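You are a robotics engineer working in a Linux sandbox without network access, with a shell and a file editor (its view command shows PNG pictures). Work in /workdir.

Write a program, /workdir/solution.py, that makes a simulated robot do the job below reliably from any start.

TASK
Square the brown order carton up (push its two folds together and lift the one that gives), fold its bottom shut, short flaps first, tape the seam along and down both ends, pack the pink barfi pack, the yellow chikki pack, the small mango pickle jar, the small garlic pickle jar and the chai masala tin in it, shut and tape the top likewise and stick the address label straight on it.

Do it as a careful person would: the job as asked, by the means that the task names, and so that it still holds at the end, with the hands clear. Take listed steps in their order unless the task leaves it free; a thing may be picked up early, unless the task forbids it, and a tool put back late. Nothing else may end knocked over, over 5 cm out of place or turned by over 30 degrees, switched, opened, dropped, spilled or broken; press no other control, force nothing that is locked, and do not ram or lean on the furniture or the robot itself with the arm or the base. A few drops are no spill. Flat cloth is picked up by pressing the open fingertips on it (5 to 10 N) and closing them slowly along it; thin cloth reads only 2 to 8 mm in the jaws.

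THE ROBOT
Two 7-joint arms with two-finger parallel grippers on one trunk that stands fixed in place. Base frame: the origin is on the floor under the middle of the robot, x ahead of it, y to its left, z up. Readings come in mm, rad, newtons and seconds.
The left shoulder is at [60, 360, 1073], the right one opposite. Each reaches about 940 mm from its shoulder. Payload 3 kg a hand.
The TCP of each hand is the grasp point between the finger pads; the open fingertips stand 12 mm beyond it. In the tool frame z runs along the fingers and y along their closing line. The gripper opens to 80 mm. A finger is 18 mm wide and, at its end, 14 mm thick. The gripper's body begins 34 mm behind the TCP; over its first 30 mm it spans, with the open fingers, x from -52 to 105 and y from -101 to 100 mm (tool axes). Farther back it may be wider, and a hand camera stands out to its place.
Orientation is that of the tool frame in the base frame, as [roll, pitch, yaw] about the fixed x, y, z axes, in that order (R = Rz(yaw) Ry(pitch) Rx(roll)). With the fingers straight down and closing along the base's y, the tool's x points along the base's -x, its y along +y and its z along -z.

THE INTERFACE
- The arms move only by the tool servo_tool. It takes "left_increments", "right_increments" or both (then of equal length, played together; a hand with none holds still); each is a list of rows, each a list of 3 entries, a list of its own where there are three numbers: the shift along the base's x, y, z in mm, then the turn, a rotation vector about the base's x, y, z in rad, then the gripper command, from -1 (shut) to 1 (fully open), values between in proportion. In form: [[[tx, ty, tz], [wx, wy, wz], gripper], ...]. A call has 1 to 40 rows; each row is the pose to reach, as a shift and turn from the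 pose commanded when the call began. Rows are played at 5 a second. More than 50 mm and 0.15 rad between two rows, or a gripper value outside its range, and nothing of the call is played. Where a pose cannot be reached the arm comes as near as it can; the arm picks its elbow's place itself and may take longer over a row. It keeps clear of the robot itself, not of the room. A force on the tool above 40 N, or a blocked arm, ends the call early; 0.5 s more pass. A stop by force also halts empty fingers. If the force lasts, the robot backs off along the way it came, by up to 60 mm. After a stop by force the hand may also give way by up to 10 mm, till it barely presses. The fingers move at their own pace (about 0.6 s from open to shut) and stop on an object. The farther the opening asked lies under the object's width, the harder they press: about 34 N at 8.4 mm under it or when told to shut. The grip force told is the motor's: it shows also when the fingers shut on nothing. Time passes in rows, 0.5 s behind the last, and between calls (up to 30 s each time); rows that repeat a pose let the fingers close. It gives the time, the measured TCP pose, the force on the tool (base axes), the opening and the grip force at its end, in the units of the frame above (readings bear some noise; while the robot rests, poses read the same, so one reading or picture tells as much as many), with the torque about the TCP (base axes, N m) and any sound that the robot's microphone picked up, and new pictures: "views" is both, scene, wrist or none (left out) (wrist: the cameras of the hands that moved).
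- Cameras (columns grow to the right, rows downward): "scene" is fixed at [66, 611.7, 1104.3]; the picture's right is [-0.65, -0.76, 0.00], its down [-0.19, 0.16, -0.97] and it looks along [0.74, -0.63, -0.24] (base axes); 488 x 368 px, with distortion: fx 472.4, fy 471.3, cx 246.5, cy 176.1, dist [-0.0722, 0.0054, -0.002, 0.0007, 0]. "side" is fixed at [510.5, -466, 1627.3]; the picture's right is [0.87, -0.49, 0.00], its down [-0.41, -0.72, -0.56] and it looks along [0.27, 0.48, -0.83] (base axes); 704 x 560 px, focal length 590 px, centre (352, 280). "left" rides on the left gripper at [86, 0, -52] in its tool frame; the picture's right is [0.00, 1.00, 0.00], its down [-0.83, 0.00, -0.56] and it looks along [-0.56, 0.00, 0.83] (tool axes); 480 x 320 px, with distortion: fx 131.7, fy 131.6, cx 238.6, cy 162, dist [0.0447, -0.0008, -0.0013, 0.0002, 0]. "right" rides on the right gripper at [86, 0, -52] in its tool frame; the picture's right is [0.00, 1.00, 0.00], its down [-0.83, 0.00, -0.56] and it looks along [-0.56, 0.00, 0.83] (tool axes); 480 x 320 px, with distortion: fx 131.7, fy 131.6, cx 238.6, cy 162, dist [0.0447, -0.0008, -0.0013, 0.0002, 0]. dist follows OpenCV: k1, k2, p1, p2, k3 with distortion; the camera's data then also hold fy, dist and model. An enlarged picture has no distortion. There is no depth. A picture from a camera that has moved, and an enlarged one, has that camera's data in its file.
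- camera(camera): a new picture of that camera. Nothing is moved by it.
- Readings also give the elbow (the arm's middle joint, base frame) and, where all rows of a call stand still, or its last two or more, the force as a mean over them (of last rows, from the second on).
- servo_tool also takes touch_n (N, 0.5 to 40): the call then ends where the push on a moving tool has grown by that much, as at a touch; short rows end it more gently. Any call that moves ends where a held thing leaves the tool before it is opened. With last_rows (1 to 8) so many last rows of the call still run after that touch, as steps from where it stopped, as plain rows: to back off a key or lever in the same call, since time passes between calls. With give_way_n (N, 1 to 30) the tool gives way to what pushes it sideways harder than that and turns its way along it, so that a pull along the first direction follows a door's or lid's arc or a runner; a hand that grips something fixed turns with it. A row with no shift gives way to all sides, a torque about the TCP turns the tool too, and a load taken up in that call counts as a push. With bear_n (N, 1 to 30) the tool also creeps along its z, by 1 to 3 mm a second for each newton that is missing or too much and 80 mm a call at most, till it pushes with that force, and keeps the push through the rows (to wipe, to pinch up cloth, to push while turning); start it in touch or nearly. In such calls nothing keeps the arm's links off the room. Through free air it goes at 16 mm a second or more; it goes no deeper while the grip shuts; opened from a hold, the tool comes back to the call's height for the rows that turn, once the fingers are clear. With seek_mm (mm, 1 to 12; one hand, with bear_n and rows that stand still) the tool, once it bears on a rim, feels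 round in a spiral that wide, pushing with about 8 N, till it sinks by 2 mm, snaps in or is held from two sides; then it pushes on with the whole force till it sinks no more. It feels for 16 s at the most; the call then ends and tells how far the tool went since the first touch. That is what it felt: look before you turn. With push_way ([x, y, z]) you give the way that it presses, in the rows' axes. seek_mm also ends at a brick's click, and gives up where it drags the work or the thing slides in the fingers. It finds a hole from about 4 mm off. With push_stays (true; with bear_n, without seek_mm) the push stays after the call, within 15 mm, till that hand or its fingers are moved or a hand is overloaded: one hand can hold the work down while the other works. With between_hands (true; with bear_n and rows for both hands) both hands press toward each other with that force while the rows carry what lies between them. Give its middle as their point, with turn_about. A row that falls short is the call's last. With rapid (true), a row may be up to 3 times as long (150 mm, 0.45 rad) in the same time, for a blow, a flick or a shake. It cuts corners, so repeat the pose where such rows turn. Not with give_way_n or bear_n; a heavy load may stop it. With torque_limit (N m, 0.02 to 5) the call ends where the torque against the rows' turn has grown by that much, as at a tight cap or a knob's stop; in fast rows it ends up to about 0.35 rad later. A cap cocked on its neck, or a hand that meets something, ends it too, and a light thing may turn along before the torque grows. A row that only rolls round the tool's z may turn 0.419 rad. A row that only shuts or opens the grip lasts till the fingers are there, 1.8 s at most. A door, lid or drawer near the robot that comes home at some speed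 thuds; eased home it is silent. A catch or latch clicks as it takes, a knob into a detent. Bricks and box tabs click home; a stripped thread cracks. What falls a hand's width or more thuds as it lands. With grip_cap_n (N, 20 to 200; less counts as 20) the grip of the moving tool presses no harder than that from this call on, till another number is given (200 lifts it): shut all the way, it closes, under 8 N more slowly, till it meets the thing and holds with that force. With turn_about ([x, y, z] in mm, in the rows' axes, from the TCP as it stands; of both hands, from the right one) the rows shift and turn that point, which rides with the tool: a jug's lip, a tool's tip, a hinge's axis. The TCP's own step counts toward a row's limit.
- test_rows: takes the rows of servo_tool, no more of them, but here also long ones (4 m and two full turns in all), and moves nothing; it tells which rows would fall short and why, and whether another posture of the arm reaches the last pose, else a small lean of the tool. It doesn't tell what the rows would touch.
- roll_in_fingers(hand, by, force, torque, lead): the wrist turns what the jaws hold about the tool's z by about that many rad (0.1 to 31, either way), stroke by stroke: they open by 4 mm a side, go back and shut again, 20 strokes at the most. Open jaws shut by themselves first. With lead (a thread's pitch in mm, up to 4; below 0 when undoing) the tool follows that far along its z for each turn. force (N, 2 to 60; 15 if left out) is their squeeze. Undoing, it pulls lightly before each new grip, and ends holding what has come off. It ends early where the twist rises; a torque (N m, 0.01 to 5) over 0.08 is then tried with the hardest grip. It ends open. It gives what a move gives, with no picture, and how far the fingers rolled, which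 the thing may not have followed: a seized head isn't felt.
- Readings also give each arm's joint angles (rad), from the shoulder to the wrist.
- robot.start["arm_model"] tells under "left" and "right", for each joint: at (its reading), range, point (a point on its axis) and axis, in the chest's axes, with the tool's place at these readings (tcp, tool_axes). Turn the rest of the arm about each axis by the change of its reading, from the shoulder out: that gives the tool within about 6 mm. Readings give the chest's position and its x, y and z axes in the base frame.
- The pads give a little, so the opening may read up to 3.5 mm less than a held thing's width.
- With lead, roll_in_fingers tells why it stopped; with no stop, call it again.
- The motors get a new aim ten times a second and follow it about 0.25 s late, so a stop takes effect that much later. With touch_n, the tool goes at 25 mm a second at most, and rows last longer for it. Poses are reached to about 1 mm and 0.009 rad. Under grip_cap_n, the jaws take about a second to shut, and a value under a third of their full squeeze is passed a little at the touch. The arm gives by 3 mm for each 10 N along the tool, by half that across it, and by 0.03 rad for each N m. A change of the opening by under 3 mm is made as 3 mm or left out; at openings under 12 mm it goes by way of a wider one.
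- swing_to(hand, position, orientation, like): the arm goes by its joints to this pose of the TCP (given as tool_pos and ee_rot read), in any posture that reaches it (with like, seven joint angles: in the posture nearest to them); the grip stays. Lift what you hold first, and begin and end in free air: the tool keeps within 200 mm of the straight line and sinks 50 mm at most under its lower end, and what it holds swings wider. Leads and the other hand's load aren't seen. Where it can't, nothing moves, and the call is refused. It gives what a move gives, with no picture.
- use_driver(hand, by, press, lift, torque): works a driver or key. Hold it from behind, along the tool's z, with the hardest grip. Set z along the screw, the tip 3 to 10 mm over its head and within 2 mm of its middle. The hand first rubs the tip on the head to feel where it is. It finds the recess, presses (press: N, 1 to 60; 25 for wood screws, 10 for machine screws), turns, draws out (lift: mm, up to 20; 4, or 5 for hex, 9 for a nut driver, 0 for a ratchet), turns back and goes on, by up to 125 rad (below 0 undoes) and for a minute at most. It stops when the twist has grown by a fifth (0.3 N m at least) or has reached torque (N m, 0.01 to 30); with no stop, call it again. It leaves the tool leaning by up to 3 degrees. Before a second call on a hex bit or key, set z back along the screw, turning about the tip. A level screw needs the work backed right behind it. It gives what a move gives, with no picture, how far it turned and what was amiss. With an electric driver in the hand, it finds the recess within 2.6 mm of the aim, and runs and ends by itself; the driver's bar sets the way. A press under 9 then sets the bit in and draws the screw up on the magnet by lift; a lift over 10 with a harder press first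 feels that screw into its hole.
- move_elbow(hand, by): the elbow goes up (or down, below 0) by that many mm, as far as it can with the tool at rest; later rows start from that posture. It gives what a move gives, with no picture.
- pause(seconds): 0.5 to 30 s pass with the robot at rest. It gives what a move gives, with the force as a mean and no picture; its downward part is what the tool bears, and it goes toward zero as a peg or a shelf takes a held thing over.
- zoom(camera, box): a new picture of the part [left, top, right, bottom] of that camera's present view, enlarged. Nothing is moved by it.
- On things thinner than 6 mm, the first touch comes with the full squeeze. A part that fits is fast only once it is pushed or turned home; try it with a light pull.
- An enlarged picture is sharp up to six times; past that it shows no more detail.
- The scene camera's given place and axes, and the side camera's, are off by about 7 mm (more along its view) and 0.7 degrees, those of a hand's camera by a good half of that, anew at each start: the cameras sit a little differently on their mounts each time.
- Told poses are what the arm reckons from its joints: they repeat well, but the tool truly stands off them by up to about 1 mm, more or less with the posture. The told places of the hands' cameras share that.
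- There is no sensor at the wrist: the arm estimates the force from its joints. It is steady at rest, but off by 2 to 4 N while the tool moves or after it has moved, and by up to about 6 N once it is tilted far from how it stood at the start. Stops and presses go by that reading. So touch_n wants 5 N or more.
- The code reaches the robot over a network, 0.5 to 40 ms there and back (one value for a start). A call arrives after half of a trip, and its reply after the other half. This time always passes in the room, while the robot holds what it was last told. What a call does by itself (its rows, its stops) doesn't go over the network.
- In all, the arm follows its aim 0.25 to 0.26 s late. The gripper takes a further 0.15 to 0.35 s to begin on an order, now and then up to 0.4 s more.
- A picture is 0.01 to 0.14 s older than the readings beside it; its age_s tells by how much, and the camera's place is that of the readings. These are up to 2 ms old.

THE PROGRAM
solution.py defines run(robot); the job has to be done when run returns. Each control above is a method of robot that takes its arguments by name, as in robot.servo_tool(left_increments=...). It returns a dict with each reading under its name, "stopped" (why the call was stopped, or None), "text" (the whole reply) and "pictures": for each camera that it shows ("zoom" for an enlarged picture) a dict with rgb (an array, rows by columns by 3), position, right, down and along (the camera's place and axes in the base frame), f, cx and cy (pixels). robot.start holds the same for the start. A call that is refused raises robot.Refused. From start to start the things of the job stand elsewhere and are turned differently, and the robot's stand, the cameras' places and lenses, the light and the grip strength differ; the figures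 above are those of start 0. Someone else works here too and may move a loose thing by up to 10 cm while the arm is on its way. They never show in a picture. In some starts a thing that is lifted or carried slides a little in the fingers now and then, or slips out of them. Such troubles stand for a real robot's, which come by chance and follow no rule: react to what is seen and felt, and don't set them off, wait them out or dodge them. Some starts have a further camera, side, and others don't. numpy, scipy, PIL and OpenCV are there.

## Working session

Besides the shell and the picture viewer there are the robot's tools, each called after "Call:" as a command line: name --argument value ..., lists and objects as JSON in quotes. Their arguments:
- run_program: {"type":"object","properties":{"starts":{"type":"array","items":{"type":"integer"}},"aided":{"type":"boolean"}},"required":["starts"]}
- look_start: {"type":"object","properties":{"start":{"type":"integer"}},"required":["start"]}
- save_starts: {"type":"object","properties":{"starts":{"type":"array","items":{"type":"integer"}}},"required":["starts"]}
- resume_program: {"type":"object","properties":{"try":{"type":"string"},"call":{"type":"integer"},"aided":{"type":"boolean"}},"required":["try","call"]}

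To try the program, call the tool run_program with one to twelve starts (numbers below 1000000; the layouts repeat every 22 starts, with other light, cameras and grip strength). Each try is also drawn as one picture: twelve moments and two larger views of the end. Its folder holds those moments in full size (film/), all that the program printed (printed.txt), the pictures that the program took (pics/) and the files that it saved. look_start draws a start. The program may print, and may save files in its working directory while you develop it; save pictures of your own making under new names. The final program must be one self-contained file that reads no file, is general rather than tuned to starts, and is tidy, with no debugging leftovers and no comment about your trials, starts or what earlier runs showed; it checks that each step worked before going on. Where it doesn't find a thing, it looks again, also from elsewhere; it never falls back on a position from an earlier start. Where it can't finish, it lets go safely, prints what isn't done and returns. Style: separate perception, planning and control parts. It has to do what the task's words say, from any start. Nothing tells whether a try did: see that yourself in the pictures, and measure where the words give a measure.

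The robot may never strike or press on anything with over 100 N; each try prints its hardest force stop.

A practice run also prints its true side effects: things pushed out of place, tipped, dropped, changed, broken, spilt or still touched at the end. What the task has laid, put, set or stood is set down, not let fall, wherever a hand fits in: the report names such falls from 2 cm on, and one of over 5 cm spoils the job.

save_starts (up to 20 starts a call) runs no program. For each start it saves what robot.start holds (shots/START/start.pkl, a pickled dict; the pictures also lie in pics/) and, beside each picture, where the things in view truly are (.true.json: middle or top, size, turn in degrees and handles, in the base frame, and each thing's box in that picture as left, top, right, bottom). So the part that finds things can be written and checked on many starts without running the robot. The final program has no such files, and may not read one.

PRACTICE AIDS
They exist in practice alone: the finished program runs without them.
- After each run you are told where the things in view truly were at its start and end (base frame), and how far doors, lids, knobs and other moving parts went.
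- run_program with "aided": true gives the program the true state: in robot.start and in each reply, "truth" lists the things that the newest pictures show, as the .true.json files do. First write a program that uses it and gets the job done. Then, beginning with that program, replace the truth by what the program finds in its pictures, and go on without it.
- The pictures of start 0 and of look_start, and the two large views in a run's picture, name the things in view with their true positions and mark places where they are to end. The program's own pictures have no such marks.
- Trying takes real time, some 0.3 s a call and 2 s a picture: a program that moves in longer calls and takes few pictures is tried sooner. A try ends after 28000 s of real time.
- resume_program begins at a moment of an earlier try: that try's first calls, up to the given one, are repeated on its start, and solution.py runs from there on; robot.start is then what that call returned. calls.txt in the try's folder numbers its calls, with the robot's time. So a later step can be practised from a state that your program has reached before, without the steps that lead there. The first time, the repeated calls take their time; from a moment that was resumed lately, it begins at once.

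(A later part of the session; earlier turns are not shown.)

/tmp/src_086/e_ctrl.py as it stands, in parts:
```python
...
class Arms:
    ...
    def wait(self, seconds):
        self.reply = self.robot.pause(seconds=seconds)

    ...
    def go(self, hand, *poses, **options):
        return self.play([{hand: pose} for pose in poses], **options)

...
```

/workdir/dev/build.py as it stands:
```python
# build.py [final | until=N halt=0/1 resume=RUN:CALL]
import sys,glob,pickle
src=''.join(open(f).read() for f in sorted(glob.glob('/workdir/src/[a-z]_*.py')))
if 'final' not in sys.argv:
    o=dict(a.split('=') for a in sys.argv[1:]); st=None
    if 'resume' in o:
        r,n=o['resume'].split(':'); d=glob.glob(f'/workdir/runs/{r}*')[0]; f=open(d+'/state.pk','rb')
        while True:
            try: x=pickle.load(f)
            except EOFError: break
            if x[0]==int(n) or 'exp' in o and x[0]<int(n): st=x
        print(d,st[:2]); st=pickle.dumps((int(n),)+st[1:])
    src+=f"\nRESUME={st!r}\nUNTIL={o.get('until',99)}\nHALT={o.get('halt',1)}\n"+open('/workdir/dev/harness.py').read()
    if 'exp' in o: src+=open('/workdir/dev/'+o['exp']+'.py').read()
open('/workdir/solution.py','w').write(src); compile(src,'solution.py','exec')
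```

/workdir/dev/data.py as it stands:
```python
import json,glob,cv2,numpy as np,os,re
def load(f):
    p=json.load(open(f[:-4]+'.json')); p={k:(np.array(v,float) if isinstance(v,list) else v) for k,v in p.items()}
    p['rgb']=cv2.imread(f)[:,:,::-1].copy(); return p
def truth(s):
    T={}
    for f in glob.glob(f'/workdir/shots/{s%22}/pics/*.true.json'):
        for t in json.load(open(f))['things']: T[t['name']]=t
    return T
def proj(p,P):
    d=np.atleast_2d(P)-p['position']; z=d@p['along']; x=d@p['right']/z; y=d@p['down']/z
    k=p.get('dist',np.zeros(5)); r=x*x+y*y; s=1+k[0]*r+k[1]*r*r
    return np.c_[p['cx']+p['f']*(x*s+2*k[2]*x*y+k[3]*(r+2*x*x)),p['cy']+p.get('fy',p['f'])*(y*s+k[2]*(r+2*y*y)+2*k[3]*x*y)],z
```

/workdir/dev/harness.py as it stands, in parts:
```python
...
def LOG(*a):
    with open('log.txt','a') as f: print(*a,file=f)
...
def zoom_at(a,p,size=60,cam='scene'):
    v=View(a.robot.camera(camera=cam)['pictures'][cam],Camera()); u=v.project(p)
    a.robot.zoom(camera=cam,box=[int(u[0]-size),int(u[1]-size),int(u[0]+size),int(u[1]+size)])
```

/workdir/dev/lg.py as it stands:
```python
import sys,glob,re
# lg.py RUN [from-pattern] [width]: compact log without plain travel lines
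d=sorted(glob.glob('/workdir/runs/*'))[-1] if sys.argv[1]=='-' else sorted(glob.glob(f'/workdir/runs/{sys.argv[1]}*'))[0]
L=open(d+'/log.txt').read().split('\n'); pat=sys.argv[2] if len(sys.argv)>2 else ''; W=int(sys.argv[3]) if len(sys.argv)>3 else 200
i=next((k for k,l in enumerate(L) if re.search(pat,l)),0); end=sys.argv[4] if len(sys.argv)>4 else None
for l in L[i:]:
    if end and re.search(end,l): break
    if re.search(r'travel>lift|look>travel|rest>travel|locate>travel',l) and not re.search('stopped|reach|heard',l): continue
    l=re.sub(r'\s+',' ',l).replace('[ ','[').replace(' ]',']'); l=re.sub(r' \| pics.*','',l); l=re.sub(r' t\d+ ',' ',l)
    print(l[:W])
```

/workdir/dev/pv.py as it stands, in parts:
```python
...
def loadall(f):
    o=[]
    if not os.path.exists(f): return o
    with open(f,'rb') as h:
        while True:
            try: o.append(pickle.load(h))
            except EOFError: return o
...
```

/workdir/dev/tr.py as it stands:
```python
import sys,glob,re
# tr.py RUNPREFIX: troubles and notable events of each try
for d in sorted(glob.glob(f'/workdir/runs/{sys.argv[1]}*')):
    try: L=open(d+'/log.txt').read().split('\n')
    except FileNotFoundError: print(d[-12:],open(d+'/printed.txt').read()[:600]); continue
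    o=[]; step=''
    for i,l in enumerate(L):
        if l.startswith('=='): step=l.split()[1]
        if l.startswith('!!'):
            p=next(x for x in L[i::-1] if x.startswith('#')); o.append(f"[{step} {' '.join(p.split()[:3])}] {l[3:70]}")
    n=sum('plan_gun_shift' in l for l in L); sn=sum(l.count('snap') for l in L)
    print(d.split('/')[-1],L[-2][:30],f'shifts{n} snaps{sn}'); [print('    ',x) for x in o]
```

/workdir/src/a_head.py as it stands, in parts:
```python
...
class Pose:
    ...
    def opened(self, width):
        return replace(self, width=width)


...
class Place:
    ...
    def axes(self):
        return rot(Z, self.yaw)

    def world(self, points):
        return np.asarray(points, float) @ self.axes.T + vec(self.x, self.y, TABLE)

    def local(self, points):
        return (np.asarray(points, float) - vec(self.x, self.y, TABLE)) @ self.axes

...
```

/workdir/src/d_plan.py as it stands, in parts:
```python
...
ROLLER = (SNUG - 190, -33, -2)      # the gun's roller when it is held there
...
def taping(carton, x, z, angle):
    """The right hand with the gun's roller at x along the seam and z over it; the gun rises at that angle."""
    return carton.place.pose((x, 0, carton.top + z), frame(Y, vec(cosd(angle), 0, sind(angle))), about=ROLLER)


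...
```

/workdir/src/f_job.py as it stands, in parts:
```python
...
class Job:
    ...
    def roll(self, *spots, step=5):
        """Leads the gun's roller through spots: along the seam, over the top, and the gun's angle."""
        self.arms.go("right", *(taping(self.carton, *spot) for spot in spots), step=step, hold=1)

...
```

Call:
run_program --starts '[1,6,15,18,19]' --aided true

```text
start 1: the program ran to its end; ended at 1309 s after 573 calls; force stops 0; side effects: none; picture: runs/090_start1/film.png
truly, at the start (base frame, mm): brown order carton middle [719.0, 32.0, 742.0], turned -88.0 degrees; pink barfi pack middle [811.0, 332.0, 758.0], turned -20.0 degrees; brown order carton inside top [675.0, 31.0, 828.0], turned -88.0 degrees; yellow chikki pack middle [841.0, 223.0, 755.0], turned -11.0 degrees; small mango pickle jar middle [602.0, 244.0, 761.0], turned -57.0 degrees; small garlic pickle jar middle [678.0, 386.0, 761.0], turned -71.0 degrees; chai masala tin middle [689.0, 267.0, 761.0], turned -102.0 degrees; address label middle [909.0, -258.0, 815.0], turned -91.0 degrees; brown order carton back bottom flap middle [632.0, -141.0, 752.0], turned to 0.0 degrees (shut 90.0, open 0.0); brown order carton right bottom flap middle [637.0, -176.0, 745.0], turned to -0.0 degrees (shut 90.0, open 0.0); brown order carton back wall middle [726.0, -137.0, 752.0], turned to 178.0 degrees (shut 90.0, open 0.0); brown order carton right wall middle [727.0, -173.0, 745.0], turned to 2.0 degrees (shut 90.0, open 0.0); brown order carton front bottom flap middle [625.0, 29.0, 742.0], turned to 0.0 degrees (shut 90.0, open 0.0); brown order carton back top flap middle [819.0, -134.0, 752.0], turned to 0.0 degrees (shut 90.0, open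 0.0); brown order carton left bottom flap middle [628.0, 64.0, 749.0], turned to 0.0 degrees (shut 90.0, open 0.0); brown order carton right top flap middle [817.0, -169.0, 745.0], turned to -0.0 degrees (shut 90.0, open 0.0)
truly, at the end (base frame, mm): brown order carton middle [639.0, -136.0, 792.0], turned 159.0 degrees; pink barfi pack middle [766.0, -59.0, 765.0], turned -111.0 degrees; brown order carton inside top [670.0, -55.0, 748.0], turned 159.0 degrees; yellow chikki pack middle [686.0, -29.0, 758.0], turned -111.0 degrees; small mango pickle jar middle [657.0, -101.0, 765.0], turned -168.0 degrees; small garlic pickle jar middle [596.0, 6.0, 769.0], turned 176.0 degrees; chai masala tin middle [577.0, -49.0, 768.0], turned -31.0 degrees; address label middle [654.0, -94.0, 845.0], turned -111.0 degrees; brown order carton front top flap middle [654.0, -96.0, 843.0], turned to 90.2 degrees (shut 90.0, open 0.0); brown order carton right top flap middle [596.0, -27.0, 839.0], turned to 89.9 degrees (shut 90.0, open 0.0); brown order carton right wall middle [556.0, -11.0, 792.0], turned to 89.8 degrees (shut 90.0, open 0.0); brown order carton back top flap middle [685.0, -14.0, 843.0], turned to 90.1 degrees (shut 90.0, open 0.0); brown order carton back wall middle [701.0, 26.0, 792.0], turned to 90.2 degrees (shut 90.0, open 0.0); brown order carton left top flap middle [743.0, -84.0, 839.0], turned to 89.9 degrees (shut 90.0, open 0.0)
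truly, parts that move: brown order carton back bottom flap turns from 90 (shut) to 0 (open) degrees: 0 at the start, -0.1 to 90.3 on the way, 90 at the end; brown order carton right bottom flap turns from 90 (shut) to 0 (open) degrees: -0 at the start, -0 to 115.6 on the way, 89.7 at the end; brown order carton back wall turns from 90 (shut) to 0 (open) degrees: 178 at the start, 47.7 to 178 on the way, 90.2 at the end; brown order carton right wall turns from 90 (shut) to 0 (open) degrees: 2 at the start, 2 to 132.3 on the way, 89.8 at the end; brown order carton front bottom flap turns from 90 (shut) to 0 (open) degrees: 0 at the start, -0.3 to 90.3 on the way, 90 at the end; brown order carton back top flap turns from 90 (shut) to 0 (open) degrees: 0 at the start, -1.1 to 90.3 on the way, 90.1 at the end; brown order carton left bottom flap turns from 90 (shut) to 0 (open) degrees: 0 at the start, -0.1 to 116.2 on the way, 89.7 at the end; brown order carton right top flap turns from 90 (shut) to 0 (open) degrees: -0 at the start, -0 to 113.7 on the way, 89.9 at the end

start 6: the program ran to its end; ended at 1372 s after 607 calls; force stops 0; side effects: none; picture: runs/090_start6/film.png
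truly, at the start (base frame, mm): brown order carton middle [691.0, 17.0, 742.0], turned -86.0 degrees; pink barfi pack middle [851.0, 333.0, 758.0], turned 16.0 degrees; brown order carton inside top [646.0, 14.0, 828.0], turned -86.0 degrees; yellow chikki pack middle [905.0, 219.0, 755.0], turned -11.0 degrees; small mango pickle jar middle [677.0, 187.0, 761.0], turned -97.0 degrees; small garlic pickle jar middle [681.0, 325.0, 761.0], turned -88.0 degrees; chai masala tin middle [791.0, 222.0, 761.0], turned -109.0 degrees; address label middle [912.0, -354.0, 815.0], turned -88.0 degrees; brown order carton back bottom flap middle [608.0, -158.0, 752.0], turned to 0.0 degrees (shut 90.0, open 0.0); brown order carton right bottom flap middle [615.0, -193.0, 745.0], turned to -0.0 degrees (shut 90.0, open 0.0); brown order carton back wall middle [702.0, -152.0, 752.0], turned to 178.0 degrees (shut 90.0, open 0.0); brown order carton right wall middle [704.0, -187.0, 745.0], turned to 2.0 degrees (shut 90.0, open 0.0); brown order carton back top flap middle [796.0, -146.0, 752.0], turned to 0.0 degrees (shut 90.0, open 0.0); brown order carton front bottom flap middle [597.0, 11.0, 742.0], turned to 0.0 degrees (shut 90.0, open 0.0); brown order carton right top flap middle [794.0, -181.0, 745.0], turned to -0.0 degrees (shut 90.0, open 0.0); brown order carton left bottom flap middle [598.0, 46.0, 749.0], turned to 0.0 degrees (shut 90.0, open 0.0)
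truly, at the end (base frame, mm): brown order carton middle [626.0, -151.0, 792.0], turned 160.0 degrees; pink barfi pack middle [750.0, -76.0, 765.0], turned -110.0 degrees; brown order carton inside top [656.0, -70.0, 748.0], turned 160.0 degrees; yellow chikki pack middle [665.0, -44.0, 758.0], turned -110.0 degrees; small mango pickle jar middle [637.0, -116.0, 765.0], turned 154.0 degrees; small garlic pickle jar middle [579.0, -13.0, 769.0], turned 166.0 degrees; chai masala tin middle [562.0, -65.0, 768.0], turned -39.0 degrees; address label middle [642.0, -108.0, 845.0], turned -111.0 degrees; brown order carton front top flap middle [641.0, -111.0, 843.0], turned to 90.2 degrees (shut 90.0, open 0.0); brown order carton right top flap middle [582.0, -42.0, 839.0], turned to 89.9 degrees (shut 90.0, open 0.0); brown order carton left top flap middle [729.0, -97.0, 839.0], turned to 89.9 degrees (shut 90.0, open 0.0); brown order carton back top flap middle [670.0, -29.0, 843.0], turned to 90.1 degrees (shut 90.0, open 0.0); brown order carton right wall middle [541.0, -27.0, 792.0], turned to 89.7 degrees (shut 90.0, open 0.0); brown order carton back wall middle [685.0, 12.0, 792.0], turned to 90.3 degrees (shut 90.0, open 0.0); brown order carton front bottom flap middle [641.0, -111.0, 742.0], turned to 90.0 degrees (shut 90.0, open 0.0)
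truly, parts that move: brown order carton back bottom flap turns from 90 (shut) to 0 (open) degrees: 0 at the start, 0 to 90.3 on the way, 90 at the end; brown order carton right bottom flap turns from 90 (shut) to 0 (open) degrees: -0 at the start, -0 to 116.6 on the way, 89.7 at the end; brown order carton back wall turns from 90 (shut) to 0 (open) degrees: 178 at the start, 47.5 to 178 on the way, 90.3 at the end; brown order carton right wall turns from 90 (shut) to 0 (open) degrees: 2 at the start, 2 to 132.5 on the way, 89.7 at the end; brown order carton back top flap turns from 90 (shut) to 0 (open) degrees: 0 at the start, -0.3 to 90.3 on the way, 90.1 at the end; brown order carton front bottom flap turns from 90 (shut) to 0 (open) degrees: 0 at the start, -0.1 to 90.3 on the way, 90 at the end; brown order carton right top flap turns from 90 (shut) to 0 (open) degrees: -0 at the start, -1 to 115.9 on the way, 89.9 at the end; brown order carton left bottom flap turns from 90 (shut) to 0 (open) degrees: 0 at the start, 0 to 116 on the way, 89.7 at the end
Trouble in trying to pack the goods: stopped in row 13 (left hand): the arm was blocked (forearm on something outside); the commanded pose is now the measured one

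start 15: the program ran to its end; ended at 1338 s after 586 calls; force stops 0; side effects: none; picture: runs/090_start15/film.png
truly, at the start (base frame, mm): pink barfi pack middle [895.0, 333.0, 758.0], turned 31.0 degrees; brown order carton inside top [632.0, 70.0, 828.0], turned -83.0 degrees; yellow chikki pack middle [888.0, 210.0, 755.0], turned -22.0 degrees; small mango pickle jar middle [697.0, 245.0, 761.0], turned -86.0 degrees; small garlic pickle jar middle [769.0, 398.0, 761.0], turned -120.0 degrees; chai masala tin middle [787.0, 261.0, 761.0], turned -90.0 degrees; address label middle [958.0, -291.0, 815.0], turned -88.0 degrees; brown order carton back bottom flap middle [605.0, -105.0, 752.0], turned to 0.0 degrees (shut 90.0, open 0.0); brown order carton right bottom flap middle [613.0, -139.0, 745.0], turned to -0.0 degrees (shut 90.0, open 0.0); brown order carton back wall middle [698.0, -93.0, 752.0], turned to 178.0 degrees (shut 90.0, open 0.0); brown order carton right wall middle [702.0, -128.0, 745.0], turned to 2.0 degrees (shut 90.0, open 0.0); brown order carton front bottom flap middle [583.0, 64.0, 742.0], turned to 0.0 degrees (shut 90.0, open 0.0); brown order carton left bottom flap middle [582.0, 99.0, 749.0], turned to 0.0 degrees (shut 90.0, open 0.0); brown order carton right top flap middle [792.0, -116.0, 745.0], turned to -0.0 degrees (shut 90.0, open 0.0); brown order carton back top flap middle [791.0, -81.0, 752.0], turned to 0.0 degrees (shut 90.0, open 0.0); brown order carton left wall middle [672.0, 111.0, 749.0], turned to 2.0 degrees (shut 90.0, open 0.0)
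truly, at the end (base frame, mm): brown order carton middle [625.0, -136.0, 792.0], turned 155.0 degrees; pink barfi pack middle [756.0, -71.0, 765.0], turned -115.0 degrees; brown order carton inside top [661.0, -57.0, 748.0], turned 155.0 degrees; yellow chikki pack middle [674.0, -33.0, 758.0], turned -115.0 degrees; small mango pickle jar middle [642.0, -103.0, 765.0], turned 159.0 degrees; small garlic pickle jar middle [588.0, 6.0, 769.0], turned 128.0 degrees; chai masala tin middle [568.0, -45.0, 768.0], turned -22.0 degrees; address label middle [644.0, -96.0, 845.0], turned -116.0 degrees; brown order carton front top flap middle [643.0, -96.0, 843.0], turned to 90.2 degrees (shut 90.0, open 0.0); brown order carton right top flap middle [590.0, -23.0, 839.0], turned to 89.9 degrees (shut 90.0, open 0.0); brown order carton right wall middle [551.0, -5.0, 792.0], turned to 89.7 degrees (shut 90.0, open 0.0); brown order carton back top flap middle [679.0, -17.0, 843.0], turned to 90.1 degrees (shut 90.0, open 0.0); brown order carton left top flap middle [732.0, -90.0, 839.0], turned to 89.9 degrees (shut 90.0, open 0.0); brown order carton back wall middle [697.0, 22.0, 792.0], turned to 90.3 degrees (shut 90.0, open 0.0)
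truly, parts that move: brown order carton back bottom flap turns from 90 (shut) to 0 (open) degrees: 0 at the start, 0 to 90.3 on the way, 90 at the end; brown order carton right bottom flap turns from 90 (shut) to 0 (open) degrees: -0 at the start, -0 to 115.7 on the way, 89.7 at the end; brown order carton back wall turns from 90 (shut) to 0 (open) degrees: 178 at the start, 47.4 to 178 on the way, 90.3 at the end; brown order carton right wall turns from 90 (shut) to 0 (open) degrees: 2 at the start, 2 to 132.6 on the way, 89.7 at the end; brown order carton front bottom flap turns from 90 (shut) to 0 (open) degrees: 0 at the start, -0.1 to 90.3 on the way, 90 at the end; brown order carton left bottom flap turns from 90 (shut) to 0 (open) degrees: 0 at the start, 0 to 116.1 on the way, 89.7 at the end; brown order carton right top flap turns from 90 (shut) to 0 (open) degrees: -0 at the start, -1.2 to 114.2 on the way, 89.9 at the end; brown order carton back top flap turns from 90 (shut) to 0 (open) degrees: 0 at the start, -0.2 to 90.3 on the way, 90.1 at the end
Trouble in trying to pack the goods: the chikki pack has been moved

start 18: the program ran to its end; ended at 1261 s after 535 calls; force stops 0; side effects: none; picture: runs/090_start18/film.png
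truly, at the start (base frame, mm): brown order carton middle [721.0, 49.0, 742.0], turned -96.0 degrees; pink barfi pack middle [762.0, 328.0, 758.0], turned -18.0 degrees; brown order carton inside top [676.0, 54.0, 828.0], turned -96.0 degrees; yellow chikki pack middle [885.0, 264.0, 755.0], turned 29.0 degrees; small mango pickle jar middle [636.0, 245.0, 761.0], turned -109.0 degrees; small garlic pickle jar middle [616.0, 360.0, 761.0], turned -112.0 degrees; chai masala tin middle [735.0, 230.0, 761.0], turned -99.0 degrees; address label middle [895.0, -228.0, 815.0], turned -109.0 degrees; brown order carton back wall middle [704.0, -120.0, 752.0], turned to 178.0 degrees (shut 90.0, open 0.0); brown order carton back bottom flap middle [611.0, -110.0, 752.0], turned to 0.0 degrees (shut 90.0, open 0.0); brown order carton right wall middle [701.0, -155.0, 745.0], turned to 2.0 degrees (shut 90.0, open 0.0); brown order carton right bottom flap middle [611.0, -146.0, 745.0], turned to -0.0 degrees (shut 90.0, open 0.0); brown order carton back top flap middle [797.0, -129.0, 752.0], turned to 0.0 degrees (shut 90.0, open 0.0); brown order carton right top flap middle [790.0, -163.0, 745.0], turned to -0.0 degrees (shut 90.0, open 0.0); brown order carton left bottom flap middle [635.0, 93.0, 749.0], turned to 0.0 degrees (shut 90.0, open 0.0); brown order carton front bottom flap middle [627.0, 59.0, 742.0], turned to 0.0 degrees (shut 90.0, open 0.0)
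truly, at the end (base frame, mm): brown order carton middle [645.0, -108.0, 792.0], turned 165.0 degrees; pink barfi pack middle [761.0, -22.0, 765.0], turned -105.0 degrees; brown order carton inside top [667.0, -24.0, 748.0], turned 165.0 degrees; yellow chikki pack middle [674.0, 3.0, 758.0], turned -105.0 degrees; small mango pickle jar middle [585.0, 26.0, 769.0], turned 151.0 degrees; small garlic pickle jar middle [654.0, -72.0, 765.0], turned 143.0 degrees; chai masala tin middle [571.0, -28.0, 768.0], turned -24.0 degrees; address label middle [656.0, -65.0, 845.0], turned -105.0 degrees; brown order carton right top flap middle [591.0, -4.0, 839.0], turned to 89.9 degrees (shut 90.0, open 0.0); brown order carton back top flap middle [678.0, 18.0, 843.0], turned to 90.2 degrees (shut 90.0, open 0.0); brown order carton back wall middle [689.0, 60.0, 792.0], turned to 90.3 degrees (shut 90.0, open 0.0); brown order carton right wall middle [549.0, 7.0, 792.0], turned to 89.7 degrees (shut 90.0, open 0.0); brown order carton front top flap middle [656.0, -67.0, 843.0], turned to 90.2 degrees (shut 90.0, open 0.0)
truly, parts that move: brown order carton back wall turns from 90 (shut) to 0 (open) degrees: 178 at the start, 47.6 to 178 on the way, 90.3 at the end; brown order carton back bottom flap turns from 90 (shut) to 0 (open) degrees: 0 at the start, 0 to 90.3 on the way, 90 at the end; brown order carton right wall turns from 90 (shut) to 0 (open) degrees: 2 at the start, 2 to 132.4 on the way, 89.7 at the end; brown order carton right bottom flap turns from 90 (shut) to 0 (open) degrees: -0 at the start, -0.1 to 115.4 on the way, 89.7 at the end; brown order carton back top flap turns from 90 (shut) to 0 (open) degrees: 0 at the start, -1.1 to 90.3 on the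 way, 90.2 at the end; brown order carton right top flap turns from 90 (shut) to 0 (open) degrees: -0 at the start, -0.8 to 115.1 on the way, 89.9 at the end; brown order carton left bottom flap turns from 90 (shut) to 0 (open) degrees: 0 at the start, 0 to 116.3 on the way, 89.7 at the end; brown order carton front bottom flap turns from 90 (shut) to 0 (open) degrees: 0 at the start, -0.1 to 90.3 on the way, 90 at the end

start 19: the program ran to its end; ended at 1368 s after 597 calls; force stops 0; side effects: none; picture: runs/090_start19/film.png
truly, at the start (base frame, mm): brown order carton middle [702.0, 31.0, 742.0], turned -82.0 degrees; pink barfi pack middle [843.0, 391.0, 758.0], turned -33.0 degrees; brown order carton inside top [658.0, 25.0, 828.0], turned -82.0 degrees; yellow chikki pack middle [895.0, 162.0, 755.0], turned 12.0 degrees; small mango pickle jar middle [686.0, 226.0, 761.0], turned -101.0 degrees; small garlic pickle jar middle [694.0, 366.0, 761.0], turned -64.0 degrees; chai masala tin middle [782.0, 261.0, 761.0], turned -66.0 degrees; address label middle [831.0, -318.0, 815.0], turned -76.0 degrees; brown order carton back bottom flap middle [634.0, -151.0, 752.0], turned to 0.0 degrees (shut 90.0, open 0.0); brown order carton front bottom flap middle [609.0, 17.0, 742.0], turned to 0.0 degrees (shut 90.0, open 0.0); brown order carton left bottom flap middle [608.0, 53.0, 749.0], turned to 0.0 degrees (shut 90.0, open 0.0); brown order carton right bottom flap middle [643.0, -185.0, 745.0], turned to -0.0 degrees (shut 90.0, open 0.0); brown order carton back wall middle [727.0, -137.0, 752.0], turned to 178.0 degrees (shut 90.0, open 0.0); brown order carton left wall middle [697.0, 66.0, 749.0], turned to 2.0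 degrees (shut 90.0, open 0.0); brown order carton right wall middle [732.0, -172.0, 745.0], turned to 2.0 degrees (shut 90.0, open 0.0); brown order carton back top flap middle [820.0, -124.0, 752.0], turned to 0.0 degrees (shut 90.0, open 0.0)
truly, at the end (base frame, mm): brown order carton middle [633.0, -138.0, 792.0], turned 155.0 degrees; pink barfi pack middle [765.0, -71.0, 765.0], turned -115.0 degrees; brown order carton inside top [670.0, -59.0, 748.0], turned 155.0 degrees; yellow chikki pack middle [682.0, -34.0, 758.0], turned -115.0 degrees; small mango pickle jar middle [650.0, -104.0, 765.0], turned 145.0 degrees; small garlic pickle jar middle [598.0, 4.0, 769.0], turned -178.0 degrees; chai masala tin middle [575.0, -47.0, 768.0], turned 2.0 degrees; address label middle [649.0, -97.0, 845.0], turned -115.0 degrees; brown order carton front top flap middle [651.0, -98.0, 843.0], turned to 90.2 degrees (shut 90.0, open 0.0); brown order carton right top flap middle [598.0, -25.0, 839.0], turned to 89.9 degrees (shut 90.0, open 0.0); brown order carton right wall middle [559.0, -7.0, 792.0], turned to 89.6 degrees (shut 90.0, open 0.0); brown order carton back top flap middle [687.0, -19.0, 843.0], turned to 90.1 degrees (shut 90.0, open 0.0); brown order carton left top flap middle [741.0, -92.0, 839.0], turned to 89.9 degrees (shut 90.0, open 0.0); brown order carton back wall middle [706.0, 20.0, 792.0], turned to 90.4 degrees (shut 90.0, open 0.0)
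truly, parts that move: brown order carton back bottom flap turns from 90 (shut) to 0 (open) degrees: 0 at the start, 0 to 90.3 on the way, 90 at the end; brown order carton front bottom flap turns from 90 (shut) to 0 (open) degrees: 0 at the start, -0.2 to 90.3 on the way, 90 at the end; brown order carton left bottom flap turns from 90 (shut) to 0 (open) degrees: 0 at the start, 0 to 116.5 on the way, 89.7 at the end; brown order carton right bottom flap turns from 90 (shut) to 0 (open) degrees: -0 at the start, -0 to 115.2 on the way, 89.7 at the end; brown order carton back wall turns from 90 (shut) to 0 (open) degrees: 178 at the start, 47.3 to 178 on the way, 90.4 at the end; brown order carton left wall turns from 90 (shut) to 0 (open) degrees: 2 at the start, 2 to 132.7 on the way, 89.6 at the end; brown order carton right wall turns from 90 (shut) to 0 (open) degrees: 2 at the start, 2 to 132.7 on the way, 89.6 at the end; brown order carton back top flap turns from 90 (shut) to 0 (open) degrees: 0 at the start, -1.2 to 90.3 on the way, 90.1 at the end
```

```bash
cd /workdir/dev; python3 tr.py 090
```

```text
090_start1 == end #573 t1308 shifts4 snaps3
090_start15 == end #586 t1338 shifts1 snaps3
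     [13 #346 t794 locate>travel] the chikki pack has been moved
090_start18 == end #535 t1261 shifts0 snaps3
090_start19 == end #597 t1368 shifts4 snaps3
090_start6 == end #607 t1372 shifts4 snaps3
     [14 #377 t845 pick>descend] stopped in row 13 (left hand): the arm was blocked (forearm on some
```

```bash
cd /workdir/dev; grep -h "snap" ../runs/090_start18/log.txt ../runs/090_start1/log.txt | tr -s ' ' | cut -c1-170; python3 lg.py 090_start6 "== 14" 260 "== 15" | grep -v find_carton | head -24;  python3 lg.py 090_start15 "== 13" 200 "== 14" | grep -v find_carton | head -12
```

```text
#173 t444 cut_tape>roll r[ 466.1 14.9 1021.2] F[-1.1 -0.4 -2.7] w22.8 M[0.24, 0.44, -0.1] heard: snap
#453 t1094 cut_tape>roll r[451. 48.3 930.8] F[ 0.2 -0.4 -4.4] w22.9 M[0.39, 0.5, -0.05] heard: snap, rip
#457 t1104 g>tape r[ 497.8 26.3 1098.1] F[-0.4 -2.5 -4.2] w22.9 M[0.31, 0.29, -0.08] heard: snap
#174 t442 cut_tape>roll r[ 462.1 14.6 1017.8] F[ 2.5 -0.8 -2.3] w22.6 M[-0.56, 0.93, 0.09] heard: snap
#486 t1136 cut_tape>roll r[455.2 31.5 930.3] F[ 0.7 -1.5 -1.7] w22.6 M[-0.59, 0.97, 0.01] heard: snap, rip
#490 t1147 g>tape r[ 501.6 14.2 1098.4] F[ 4.7 -1.5 -1.7] w21.8 M[-0.52, 0.41, 0.03] heard: snap
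== 14 pack the goods #371 t832
 find_thing mango pickle jar -> (675.0,186.6,-0.0) | [677.0, 185.0, 761.0]y-96.0t0
 plan_grasp -> [(675.0,186.6,0.0) 0 20 0] 0.0s
#375 approach>travel l[675.3 187.1 837.3] F[0.6 -0.9 0.] w75.7 
 find_thing mango pickle jar -> (680.0,186.1,-0.0) | [677.0, 185.0, 761.0]y-96.0t0
#377 pick>descend l[679.5 186. 789.] F[0.5 0.5 -0.7] w75.7 the left forearm leant on something, up to 42 N stopped in row 13 (left hand): the arm was blocked (forearm on something outside); the commanded pose is now the measured one
!! stopped in row 13 (left hand): the arm was blocked (forearm on something outside); the commanded pose is now the measured one
#378 let_go>wait l[679.5 186. 789.] F[0.3 0.5 -0.7] w75.7 r[520. -379.9 1080.3] F[0.2 0.2 0.2] w39.9 the left forearm leant on something, up to 6 N
#379 let_go>grip l[679.8 186.1 789.] F[0.5 0.6 -0.6] w79.8 g0.0 the left forearm leant on something, up to 8 N
#380 _run_code>let_go l[674.6 185.8 801.8] F[1.2 -0.5 0.1] w79.8 the left forearm leant on something, up to 8 N
#381 let_go>lift l[674.6 185.9 1059.1] F[1.1 -1.2 -1.4] w79.8 
#383 rest>unwind l[519.8 300.5 1080.5] F[-0.1 -0.9 0.7] w79.8 r[520.1 -379.8 1080.3] F[-1.5 0.5 1.2] w39.9 
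#384 let_go>lift r[520.2 -379.8 1080.2] F[-1.1 0.5 1.4] w39.9 
#386 look_afresh>travel l[613.5 58. 1111.4] F[0.4 -1.9 -1.3] w79.8 r[665.5 -198.2 1111.9] F[-0.3 0.5 0.1] w39.9 
== 14 pack the goods #388 t867
 find_thing mango pickle jar -> (675.4,186.9,-0.0) | [677.0, 185.0, 761.0]y-96.0t0
 plan_grasp -> [(675.4,186.9,0.0) 0 20 0] 0.0s
#392 approach>travel l[675.8 186.7 836.4] F[1.2 -1. 0.] w75.7 
 find_thing mango pickle jar -> (680.1,186.3,-0.0) | [677.0, 185.0, 761.0]y-96.0t0
#394 pick>descend l[675.4 186.7 776.2] F[0.2 -2.4 1.7] w75.7 
#395 seize>grip l[675.4 186.7 776.1] F[0.1 -2.7 1.5] w53.4 g32.4 
#396 take>pick l[674.6 186.4 836.4] F[0.8 -1.3 -1.7] w53.4 
#398 set_in>travel l[630.2 -122.4 989.3] F[-0.1 -0.1 -1.6] w53.4 
#399 pack_next>set_in l[632.6 -116.8 840.] F[0.9 -1.7 -0.3] w53.4 
== 13 pack the goods #321 t752
 find_thing chikki pack -> (886.9,210.2,-22.4) | [888.0, 210.0, 755.0]y-22.0t0
 plan_grasp -> [(886.9,210.2,-22.4) -180 22 -15] 0.0s
 plan_stopover -> (800.0,300.0,0.0) 0.0s
#325 approach>travel l[872.5 215.7 827.9] F[1.8 1.8 -1.1] w72.0 
 find_thing chikki pack -> None | [838.0, 253.0, 755.0]y-22.0t0
 find_thing chikki pack -> None | [838.0, 253.0, 755.0]y-22.0t0
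 find_thing chikki pack -> (836.7,252.8,-21.8) | [838.0, 253.0, 755.0]y-22.0t0
 find_thing chikki pack -> (837.1,252.7,-21.4) | [838.0, 253.0, 755.0]y-22.0t0
!! the chikki pack has been moved
#348 let_go>wait l[816. 268.6 949.1] F[0.9 0.6 -0.3] w72.0 r[520. -380. 1080.1] F[1.2 1.4 -1.1] w39.9 
#349 let_go>grip l[816. 268.6 949.1] F[1. 0.7 -0.3] w79.9 g0.0 
```

```bash
cd /workdir/dev; python3 - <<'E'
from pv import *
np.set_printoptions(precision=2)
Q=loadall('/workdir/runs/090_start6/q.pk')
for x in Q:
    if 225<x[0]<400 and (x[1][-1] in('descend','look_inside') or 'look_inside' in x[1] or x[1][-1]=='release' and 'lower_in' in x[1]) : print(x[0],x[1][-2:],x[2])
E
cat kin.py | head -30; grep -h "leant\|blocked" ../runs/08[3-9]*/log.txt ../runs/09*/log.txt | tr -s ' ' | cut -c1-150 | head -20; sed -n '/#450 /,/#458 /p' ../runs/090_start18/log.txt | tr -s ' ' | cut -c1-150
```

```text
247 ['pick', 'descend'] [0.108, 1.007, 0.108, 1.283, -0.124, 0.86, -2.899]
254 ['lower_in', 'release'] [0.644, 0.915, 0.04, 1.435, -0.045, 0.792, -1.211]
268 ['look_inside', 'travel'] [0.777, 0.845, 0.026, 0.878, -0.286, 1.552, -1.1]
275 ['pick', 'descend'] [0.112, 0.675, -0.056, 1.916, 0.072, 0.552, -3.135]
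282 ['lower_in', 'release'] [0.916, 0.904, -0.382, 1.527, 0.422, 0.791, 1.59]
296 ['look_inside', 'travel'] [0.864, 0.85, -0.143, 0.88, -0.164, 1.538, -1.141]
303 ['pick', 'descend'] [0.122, 1.08, -0.112, 1.241, 0.017, 0.581, -2.789]
315 ['pick', 'descend'] [0.038, 0.88, -0.012, 1.541, 0.01, 0.723, -3.117]
322 ['lower_in', 'release'] [0.894, 1.031, -0.421, 1.321, 0.468, 0.885, 1.583]
336 ['look_inside', 'travel'] [0.888, 0.855, -0.195, 0.873, -0.122, 1.541, -1.159]
343 ['pick', 'descend'] [0.117, 1.253, 0.073, 0.972, -0.091, 0.532, -3.133]
355 ['pick', 'descend'] [0.173, 0.977, -0.012, 1.36, 0.009, 0.803, -2.983]
362 ['lower_in', 'release'] [0.986, 1.021, -0.511, 1.41, 0.583, 0.862, 1.52]
370 ['look_inside', 'travel'] [0.932, 0.867, -0.284, 0.867, -0.054, 1.541, -1.182]
377 ['pick', 'descend'] [0.888, 0.792, -0.527, 1.974, 0.99, 0.22, -0.382]
394 ['pick', 'descend'] [0.59, 0.717, -0.258, 2.044, 0.356, 0.08, 0.068]
RESUME=None
exec(open('/workdir/dev/base.py').read())
_S=pickle.load(open('/workdir/shots/0/start.pkl','rb'))
def _rod(a,t):
    K=np.array([[0,-a[2],a[1]],[a[2],0,-a[0]],[-a[1],a[0],0]]); return np.eye(3)+np.sin(t)*K+(1-np.cos(t))*K@K
class Arm:
    def __init__(s,h):
        m=_S['arm_model'][h]; s.h=h; c=V(0,0,1073)
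        s.at=np.array(m['at']); s.lim=np.array(m['range']); s.pt=np.array(m['point'])+c; s.ax=np.array([unit(a) for a in m['axis']])
        s.tcp=np.array(m['tcp'])+c; s.R0=np.array(m['tool_axes']).T; u,_,v=np.linalg.svd(s.R0); s.R0=u@v
    def fk(s,q):
        R=np.eye(3); t=np.zeros(3); P=[];A=[]
        for i in range(7):
            p=R@s.pt[i]+t; a=R@s.ax[i]; P.append(p); A.append(a)
            M=_rod(a,q[i]-s.at[i]); R=M@R; t=M@(t-p)+p
        return R@s.tcp+t,R@s.R0,np.array(P),np.array(A)
    def ik(s,p,R,q,n=40,pull=0.):
        q=np.array(q,float); mid=s.lim.mean(1); half=(s.lim[:,1]-s.lim[:,0])/2
        for it in range(n):
            t,M,P,A=s.fk(q); e=np.r_[(p-t)/300,rv(R@M.T)]
            if np.linalg.norm(e)<1e-4 and (it>0 or not pull): break
            J=np.vstack([np.cross(A,t-P).T/300,A.T]); x=(q-mid)/half
            w=1/(1+(np.abs(x)>.8)*30*(np.abs(x)-.8)**1*5); Jw=J*w
            G=Jw.T@np.linalg.inv(Jw@J.T+1e-4*np.eye(6)); d=G@e
            if pull and it<n-6: d+=(np.eye(7)-np.linalg.pinv(J)@J)@(-pull*x**5)
            d*=min(1,.3/np.abs(d).max()); q=np.clip(q+d,s.lim[:,0],s.lim[:,1])
        t,M,_,_=s.fk(q); return q,np.linalg.norm(np.r_[p-t,300*rv(R@M.T)])
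    def margin(s,q): return np.minimum(q-s.lim[:,0],s.lim[:,1]-q)
    def sols(s,p,R,n=30,seed=0):
        rg=np.random.default_rng(seed); o=[]
#258 t630 lower_in>push_to_end l[699. -35.5 796.2] F[0.2 0.9 0.1] w0.0 the left forearm leant on something, up to 6 N
#259 t633 lower_in>push_to_end l[657.1 -19.8 784.7] F[ 0.7 -0.4 2.1] w0.0 the left forearm leant on something, up to 6 N
#377 t845 pick>descend l[679.5 186. 789. ] F[ 0.5 0.5 -0.7] w75.7 the left forearm leant on something, up to 42 N stopped in row 13 (left hand): the a
!! stopped in row 13 (left hand): the arm was blocked (forearm on something outside); the commanded pose is now the measured one
#378 t847 let_go>wait l[679.5 186. 789. ] F[ 0.3 0.5 -0.7] w75.7 r[ 520. -379.9 1080.3] F[0.2 0.2 0.2] w39.9 the left forearm leant on something, up t
#379 t849 let_go>grip l[679.8 186.1 789. ] F[ 0.5 0.6 -0.6] w79.8 g0.0 the left forearm leant on something, up to 8 N
#380 t850 _run_code>let_go l[674.6 185.8 801.8] F[ 1.2 -0.5 0.1] w79.8 the left forearm leant on something, up to 8 N
#450 t1086 tape_near_end>feel r[398.2 72.9 902.4] F[-1.9 0.4 -2.2] w22.0 M[0.17, 0.56, -0.04] 
#451 t1087 tape_near_end>feel r[398.9 73.2 903. ] F[-3.7 0.3 -1.6] w22.0 M[0.09, 0.73, -0.08] heard: rip
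#452 t1090 tape_near_end>roll r[399.7 72.6 865.4] F[-3.9 1.1 -2.3] w22.1 M[0.43, 0.76, 0.14] heard: rip
#453 t1094 cut_tape>roll r[451. 48.3 930.8] F[ 0.2 -0.4 -4.4] w22.9 M[0.39, 0.5, -0.05] heard: snap, rip
#454 t1096 tape_near_end>roll r[396.9 73.4 931.2] F[ 2.1 -1.2 -3.3] w22.9 M[0.38, 0.39, 0.11] 
#455 t1100 tape>release_seam l[801.9 174.2 940.3] F[-1. -1.7 0.6] w80.0 
#456 t1101 release_seam>lift l[802.1 173.9 941.2] F[-0.9 -1.4 0.5] w80.0 
#457 t1104 g>tape r[ 497.8 26.3 1098.1] F[-0.4 -2.5 -4.2] w22.9 M[0.31, 0.29, -0.08] heard: snap
#458 t1108 tape>put_back r[ 649.5 -398.5 1100.9] F[ 0.7 -0.8 -4.1] w22.0 M[-0.02, 0.2, -0.07] 
```

```bash
cd /workdir/dev; cat > x9.py <<'E'
def experiment(j):
    a=j.arms; c=j.carton; p=c.place.world((-150,0,60))
    zoom_at(a,p,60)
    j.arms.go("right", taping(c, -170, 60, 130), step=12)
    zoom_at(a,p+40*Z,70)
    j.arms.go("right", taping(c, -100, 100, 130), step=25)
    zoom_at(a,p,60)
    j.arms.wait(2)
    zoom_at(a,p,40)
E
python3 build.py resume=090_start18:456 exp=x9
```

```text
/workdir/runs/090_start18 (400, 17)
```

Call:
resume_program --try "090_start18" --call 456

```text
start 18: the program ran to its end; ended at 1109 s after 11 calls; force stops 0; side effects: order tape gun is still touched; picture: runs/091_start18/film.png
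truly, at the start (base frame, mm): brown order carton middle [721.0, 49.0, 742.0], turned -96.0 degrees; pink barfi pack middle [762.0, 328.0, 758.0], turned -18.0 degrees; brown order carton inside top [676.0, 54.0, 828.0], turned -96.0 degrees; yellow chikki pack middle [885.0, 264.0, 755.0], turned 29.0 degrees; small mango pickle jar middle [636.0, 245.0, 761.0], turned -109.0 degrees; small garlic pickle jar middle [616.0, 360.0, 761.0], turned -112.0 degrees; chai masala tin middle [735.0, 230.0, 761.0], turned -99.0 degrees; address label middle [895.0, -228.0, 815.0], turned -109.0 degrees; brown order carton back wall middle [704.0, -120.0, 752.0], turned to 178.0 degrees (shut 90.0, open 0.0); brown order carton back bottom flap middle [611.0, -110.0, 752.0], turned to 0.0 degrees (shut 90.0, open 0.0); brown order carton right wall middle [701.0, -155.0, 745.0], turned to 2.0 degrees (shut 90.0, open 0.0); brown order carton right bottom flap middle [611.0, -146.0, 745.0], turned to -0.0 degrees (shut 90.0, open 0.0); brown order carton back top flap middle [797.0, -129.0, 752.0], turned to 0.0 degrees (shut 90.0, open 0.0); brown order carton right top flap middle [790.0, -163.0, 745.0], turned to -0.0 degrees (shut 90.0, open 0.0); brown order carton left bottom flap middle [635.0, 93.0, 749.0], turned to 0.0 degrees (shut 90.0, open 0.0); brown order carton front bottom flap middle [627.0, 59.0, 742.0], turned to 0.0 degrees (shut 90.0, open 0.0)
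truly, at the end (base frame, mm): brown order carton middle [630.0, -134.0, 792.0], turned 155.0 degrees; pink barfi pack middle [759.0, -69.0, 765.0], turned -115.0 degrees; brown order carton inside top [666.0, -55.0, 748.0], turned 155.0 degrees; yellow chikki pack middle [677.0, -29.0, 758.0], turned -115.0 degrees; small mango pickle jar middle [593.0, 9.0, 769.0], turned 141.0 degrees; small garlic pickle jar middle [645.0, -100.0, 765.0], turned 133.0 degrees; chai masala tin middle [571.0, -42.0, 768.0], turned -34.0 degrees; address label middle [895.0, -228.0, 815.0], turned -109.0 degrees; red tape gun middle [535.0, 8.0, 1049.0], turned -20.0 degrees; brown order carton back wall middle [702.0, 24.0, 792.0], turned to 90.3 degrees (shut 90.0, open 0.0); brown order carton back top flap middle [684.0, -15.0, 843.0], turned to 90.3 degrees (shut 90.0, open 0.0); brown order carton right top flap middle [594.0, -22.0, 839.0], turned to 90.0 degrees (shut 90.0, open 0.0); brown order carton left top flap middle [737.0, -88.0, 839.0], turned to 90.0 degrees (shut 90.0, open 0.0); brown order carton back bottom flap middle [684.0, -15.0, 742.0], turned to 90.0 degrees (shut 90.0, open 0.0); brown order carton right wall middle [555.0, -4.0, 792.0], turned to 89.7 degrees (shut 90.0, open 0.0); brown order carton left wall middle [776.0, -106.0, 792.0], turned to 89.7 degrees (shut 90.0, open 0.0)
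truly, parts that move: brown order carton back wall turns from 90 (shut) to 0 (open) degrees: 178 at the start, 47.6 to 178 on the way, 90.3 at the end; brown order carton back bottom flap turns from 90 (shut) to 0 (open) degrees: 0 at the start, 0 to 90.3 on the way, 90 at the end; brown order carton right wall turns from 90 (shut) to 0 (open) degrees: 2 at the start, 2 to 132.4 on the way, 89.7 at the end; brown order carton right bottom flap turns from 90 (shut) to 0 (open) degrees: -0 at the start, -0.1 to 115.4 on the way, 89.7 at the end; brown order carton back top flap turns from 90 (shut) to 0 (open) degrees: 0 at the start, -1.1 to 90.3 on the way, 90.3 at the end; brown order carton right top flap turns from 90 (shut) to 0 (open) degrees: -0 at the start, -0.8 to 115.1 on the way, 90 at the end; brown order carton left bottom flap turns from 90 (shut) to 0 (open) degrees: 0 at the start, 0 to 116.3 on the way, 89.7 at the end; brown order carton front bottom flap turns from 90 (shut) to 0 (open) degrees: 0 at the start, -0.1 to 90.3 on the way, 90 at the end
```

```bash
cd /workdir/dev; python3 lg.py - "" 200; python3 mont.py - 2 560 zoom
```

```text
#459 steps>experiment r[434. 55. 1057.6] F[1.2 -1. -3.] w27.7 M[0.26, 0.38, -0.07] heard: snap
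#462 steps>experiment r[497.5 26.7 1098.8] F[1.5 -0.7 -4.7] w27.6 M[0.35, 0.27, 0.02] 
#465 experiment>wait l[802. 173.9 941.1] F[-0.5 -2. 0.8] w80.0 r[497.7 25.9 1098.1] F[1.5 -0.7 -4.5] w27.6 M[0.36, 0.22, -0.02] 
== end #467 t1109

/workdir/runs/091_start18 4
```

View /tmp/a.png

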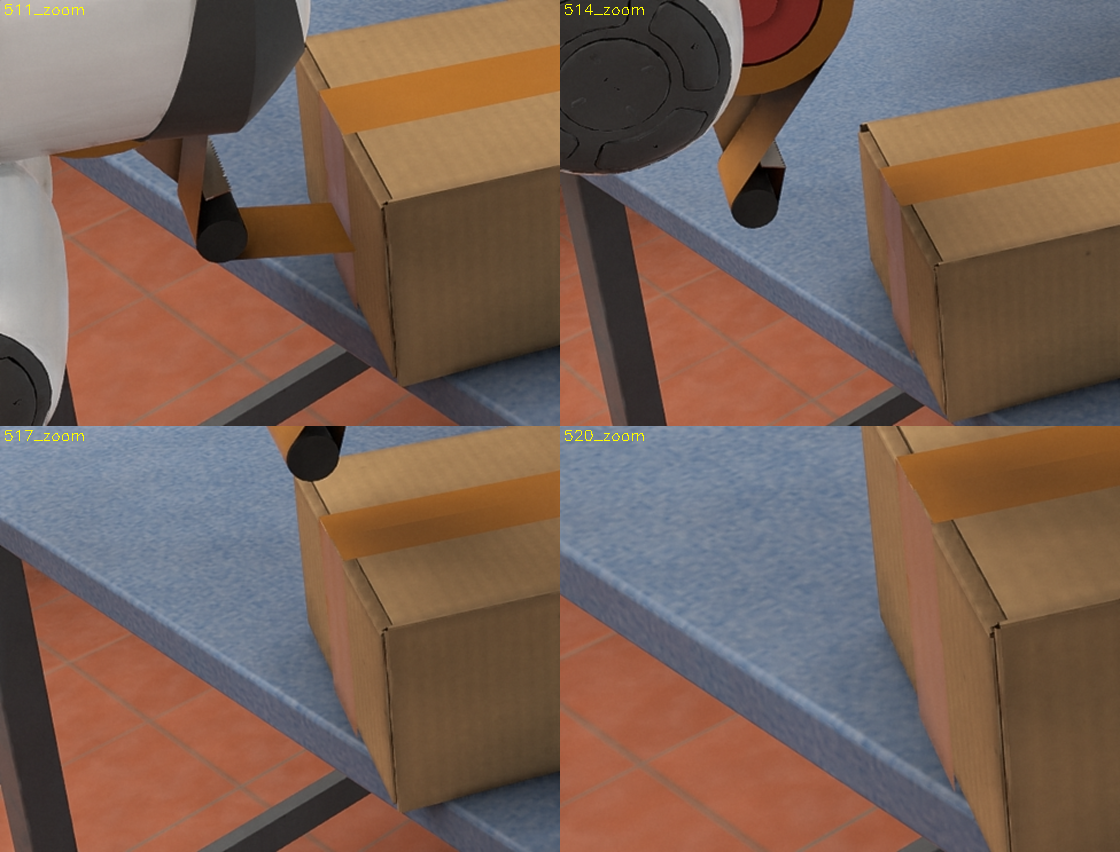

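```bash
cd /workdir/dev; grep -h "cut_tape\|snap" ../runs/086_start{9,13,14,16,17}/log.txt | tr -s ' ' | cut -c1-130 | sed 's/M\[.*\]//' ; cat > x9.py <<'E'
def experiment(j):
    a=j.arms; c=j.carton; p=c.place.world((-150,0,60))
    a.aim['right']=a.aim['right'].opened(0)
    x=c.place.local(a.aim['right'].point+a.aim['right'].axes@ROLLER)[0]; LOG('x',x)
    a.heard=''
    for ang in (162,156,150,146,142,138,135,133,131):
        d=np.interp(ang,(141,168),(6,0))
        j.roll((x+d,-49,ang)); LOG(ang)
        if 'snap' in a.heard: break
    j.roll((-165, -49, 140), (-175, -40, 145), step=10)
    zoom_at(a,p,60)
    j.arms.go("right", taping(c, -170, 60, 130), step=12)
E
python3 build.py resume=090_start18:452 exp=x9
```

```text
#170 t437 cut_tape>roll r[ 447.6 20.3 1007.4] F[-2.1 -2.5 -5.4] w22.8  
#171 t438 cut_tape>roll r[ 461.4 15.5 1018.3] F[-2.1 -2.7 -5.6] w22.8  
#172 t439 cut_tape>roll r[ 465.6 13.5 1021.1] F[-2.4 -2.1 -5.4] w22.8  heard: snap
#277 t658 cut_tape>roll r[ 448.1 19.1 1007.4] F[-4.1 -2.1 -6. ] w23.0  
#278 t659 cut_tape>roll r[ 461.7 13.7 1018.2] F[-0.9 -3.4 -4.3] w23.0  
#279 t660 cut_tape>roll r[ 466.5 12.2 1021. ] F[-4.1 -1. -3.8] w23.0  
#280 t662 cut_tape>roll r[ 471.3 10.8 1024.8] F[-4.5 -1.6 -3.1] w23.0  heard: snap
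#385 t880 cut_tape>roll r[ 450.3 17.7 1006.9] F[-3.7 0. -4.2] w23.0  
#386 t882 cut_tape>roll r[ 464. 12.5 1018.2] F[-3.6 -2.6 -6.1] w23.0  
#387 t883 cut_tape>roll r[ 468.5 10.8 1021.3] F[-4.4 -2.9 -5.7] w23.0  
#388 t884 cut_tape>roll r[ 472.6 9.6 1025.3] F[-7.2 -0.7 -3. ] w23.0  
#389 t886 cut_tape>roll r[ 456.3 15. 1012.9] F[-4.6 -1.9 -4.4] w23.2  heard: snap
#680 t1531 tape_far_end>roll r[ 851.4 -142.4 984.4] F[ 1.9 -6.9 -6.7] w24.0  heard: snap, rip, snap, rip
#698 t1582 cut_tape>roll r[454.5 44.5 929.3] F[-3.2 -3.8 -4.7] w23.0  heard: snap, rip
#702 t1592 g>tape r[ 501.8 22.1 1097.7] F[-4.3 -3.2 -6.8] w22.8  heard: snap
#158 t415 cut_tape>roll r[ 453.3 27.4 1007. ] F[-5.9 3.2 -0.2] w22.4  
#159 t417 cut_tape>roll r[ 466.8 22.2 1017.9] F[-4.6 4. -1.7] w22.4  heard: snap
#438 t1064 cut_tape>roll r[447.1 37. 929.1] F[-7.7 4.7 -0.7] w22.4  heard: snap, rip
#442 t1074 g>tape r[ 494.5 20.2 1098.1] F[-3.4 2.6 -1.5] w22.0  heard: snap
#168 t430 cut_tape>roll r[ 445.6 24.6 1006.7] F[-3.3 4.1 -2. ] w22.2  
#169 t432 cut_tape>roll r[ 459.7 18.9 1017.4] F[-5.3 2.7 -2.5] w22.2  
#170 t433 cut_tape>roll r[ 464.5 17.6 1021.1] F[-4.7 4.3 -2.1] w22.2  heard: snap
#438 t1056 cut_tape>roll r[443.9 36.3 928.6] F[-5.1 4.5 -2.7] w22.1  heard: snap, rip
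#442 t1066 g>tape r[ 492.9 14.1 1096.1] F[-0.4 2.3 -1.1] w22.1  heard: snap
#192 t488 cut_tape>roll r[ 444.7 25.8 1007.5] F[-6. 1.8 -7.9] w22.3  
#193 t489 cut_tape>roll r[ 458.4 20.4 1018.6] F[-7.1 1.9 -7.8] w22.3  heard: snap
#462 t1119 cut_tape>roll r[444.4 37.6 928.6] F[-6.1 3. -6.1] w22.3  heard: snap, rip
#466 t1130 g>tape r[ 492.2 19.9 1097. ] F[-1.4 1.2 -9. ] w22.1  heard: snap
#157 t415 cut_tape>roll r[ 444.5 21.7 1007.3] F[-5.2 3.3 -6.9] w22.1  
#158 t417 cut_tape>roll r[ 458.3 16.8 1018.3] F[-5.3 4.2 -5.7] w22.1  
#159 t418 cut_tape>roll r[ 462.9 15.4 1021.7] F[-5.3 4.4 -4.9] w22.1  heard: snap
#469 t1116 cut_tape>roll r[444.1 25.2 929.7] F[-4.7 3.3 -4.7] w22.1  heard: snap, rip, snap, rip, snap, rip
#473 t1126 g>tape r[ 490.9 3.8 1097.8] F[ 1.3 0.6 -4.5] w22.1  heard: snap
/workdir/runs/090_start18 (400, 17)
```

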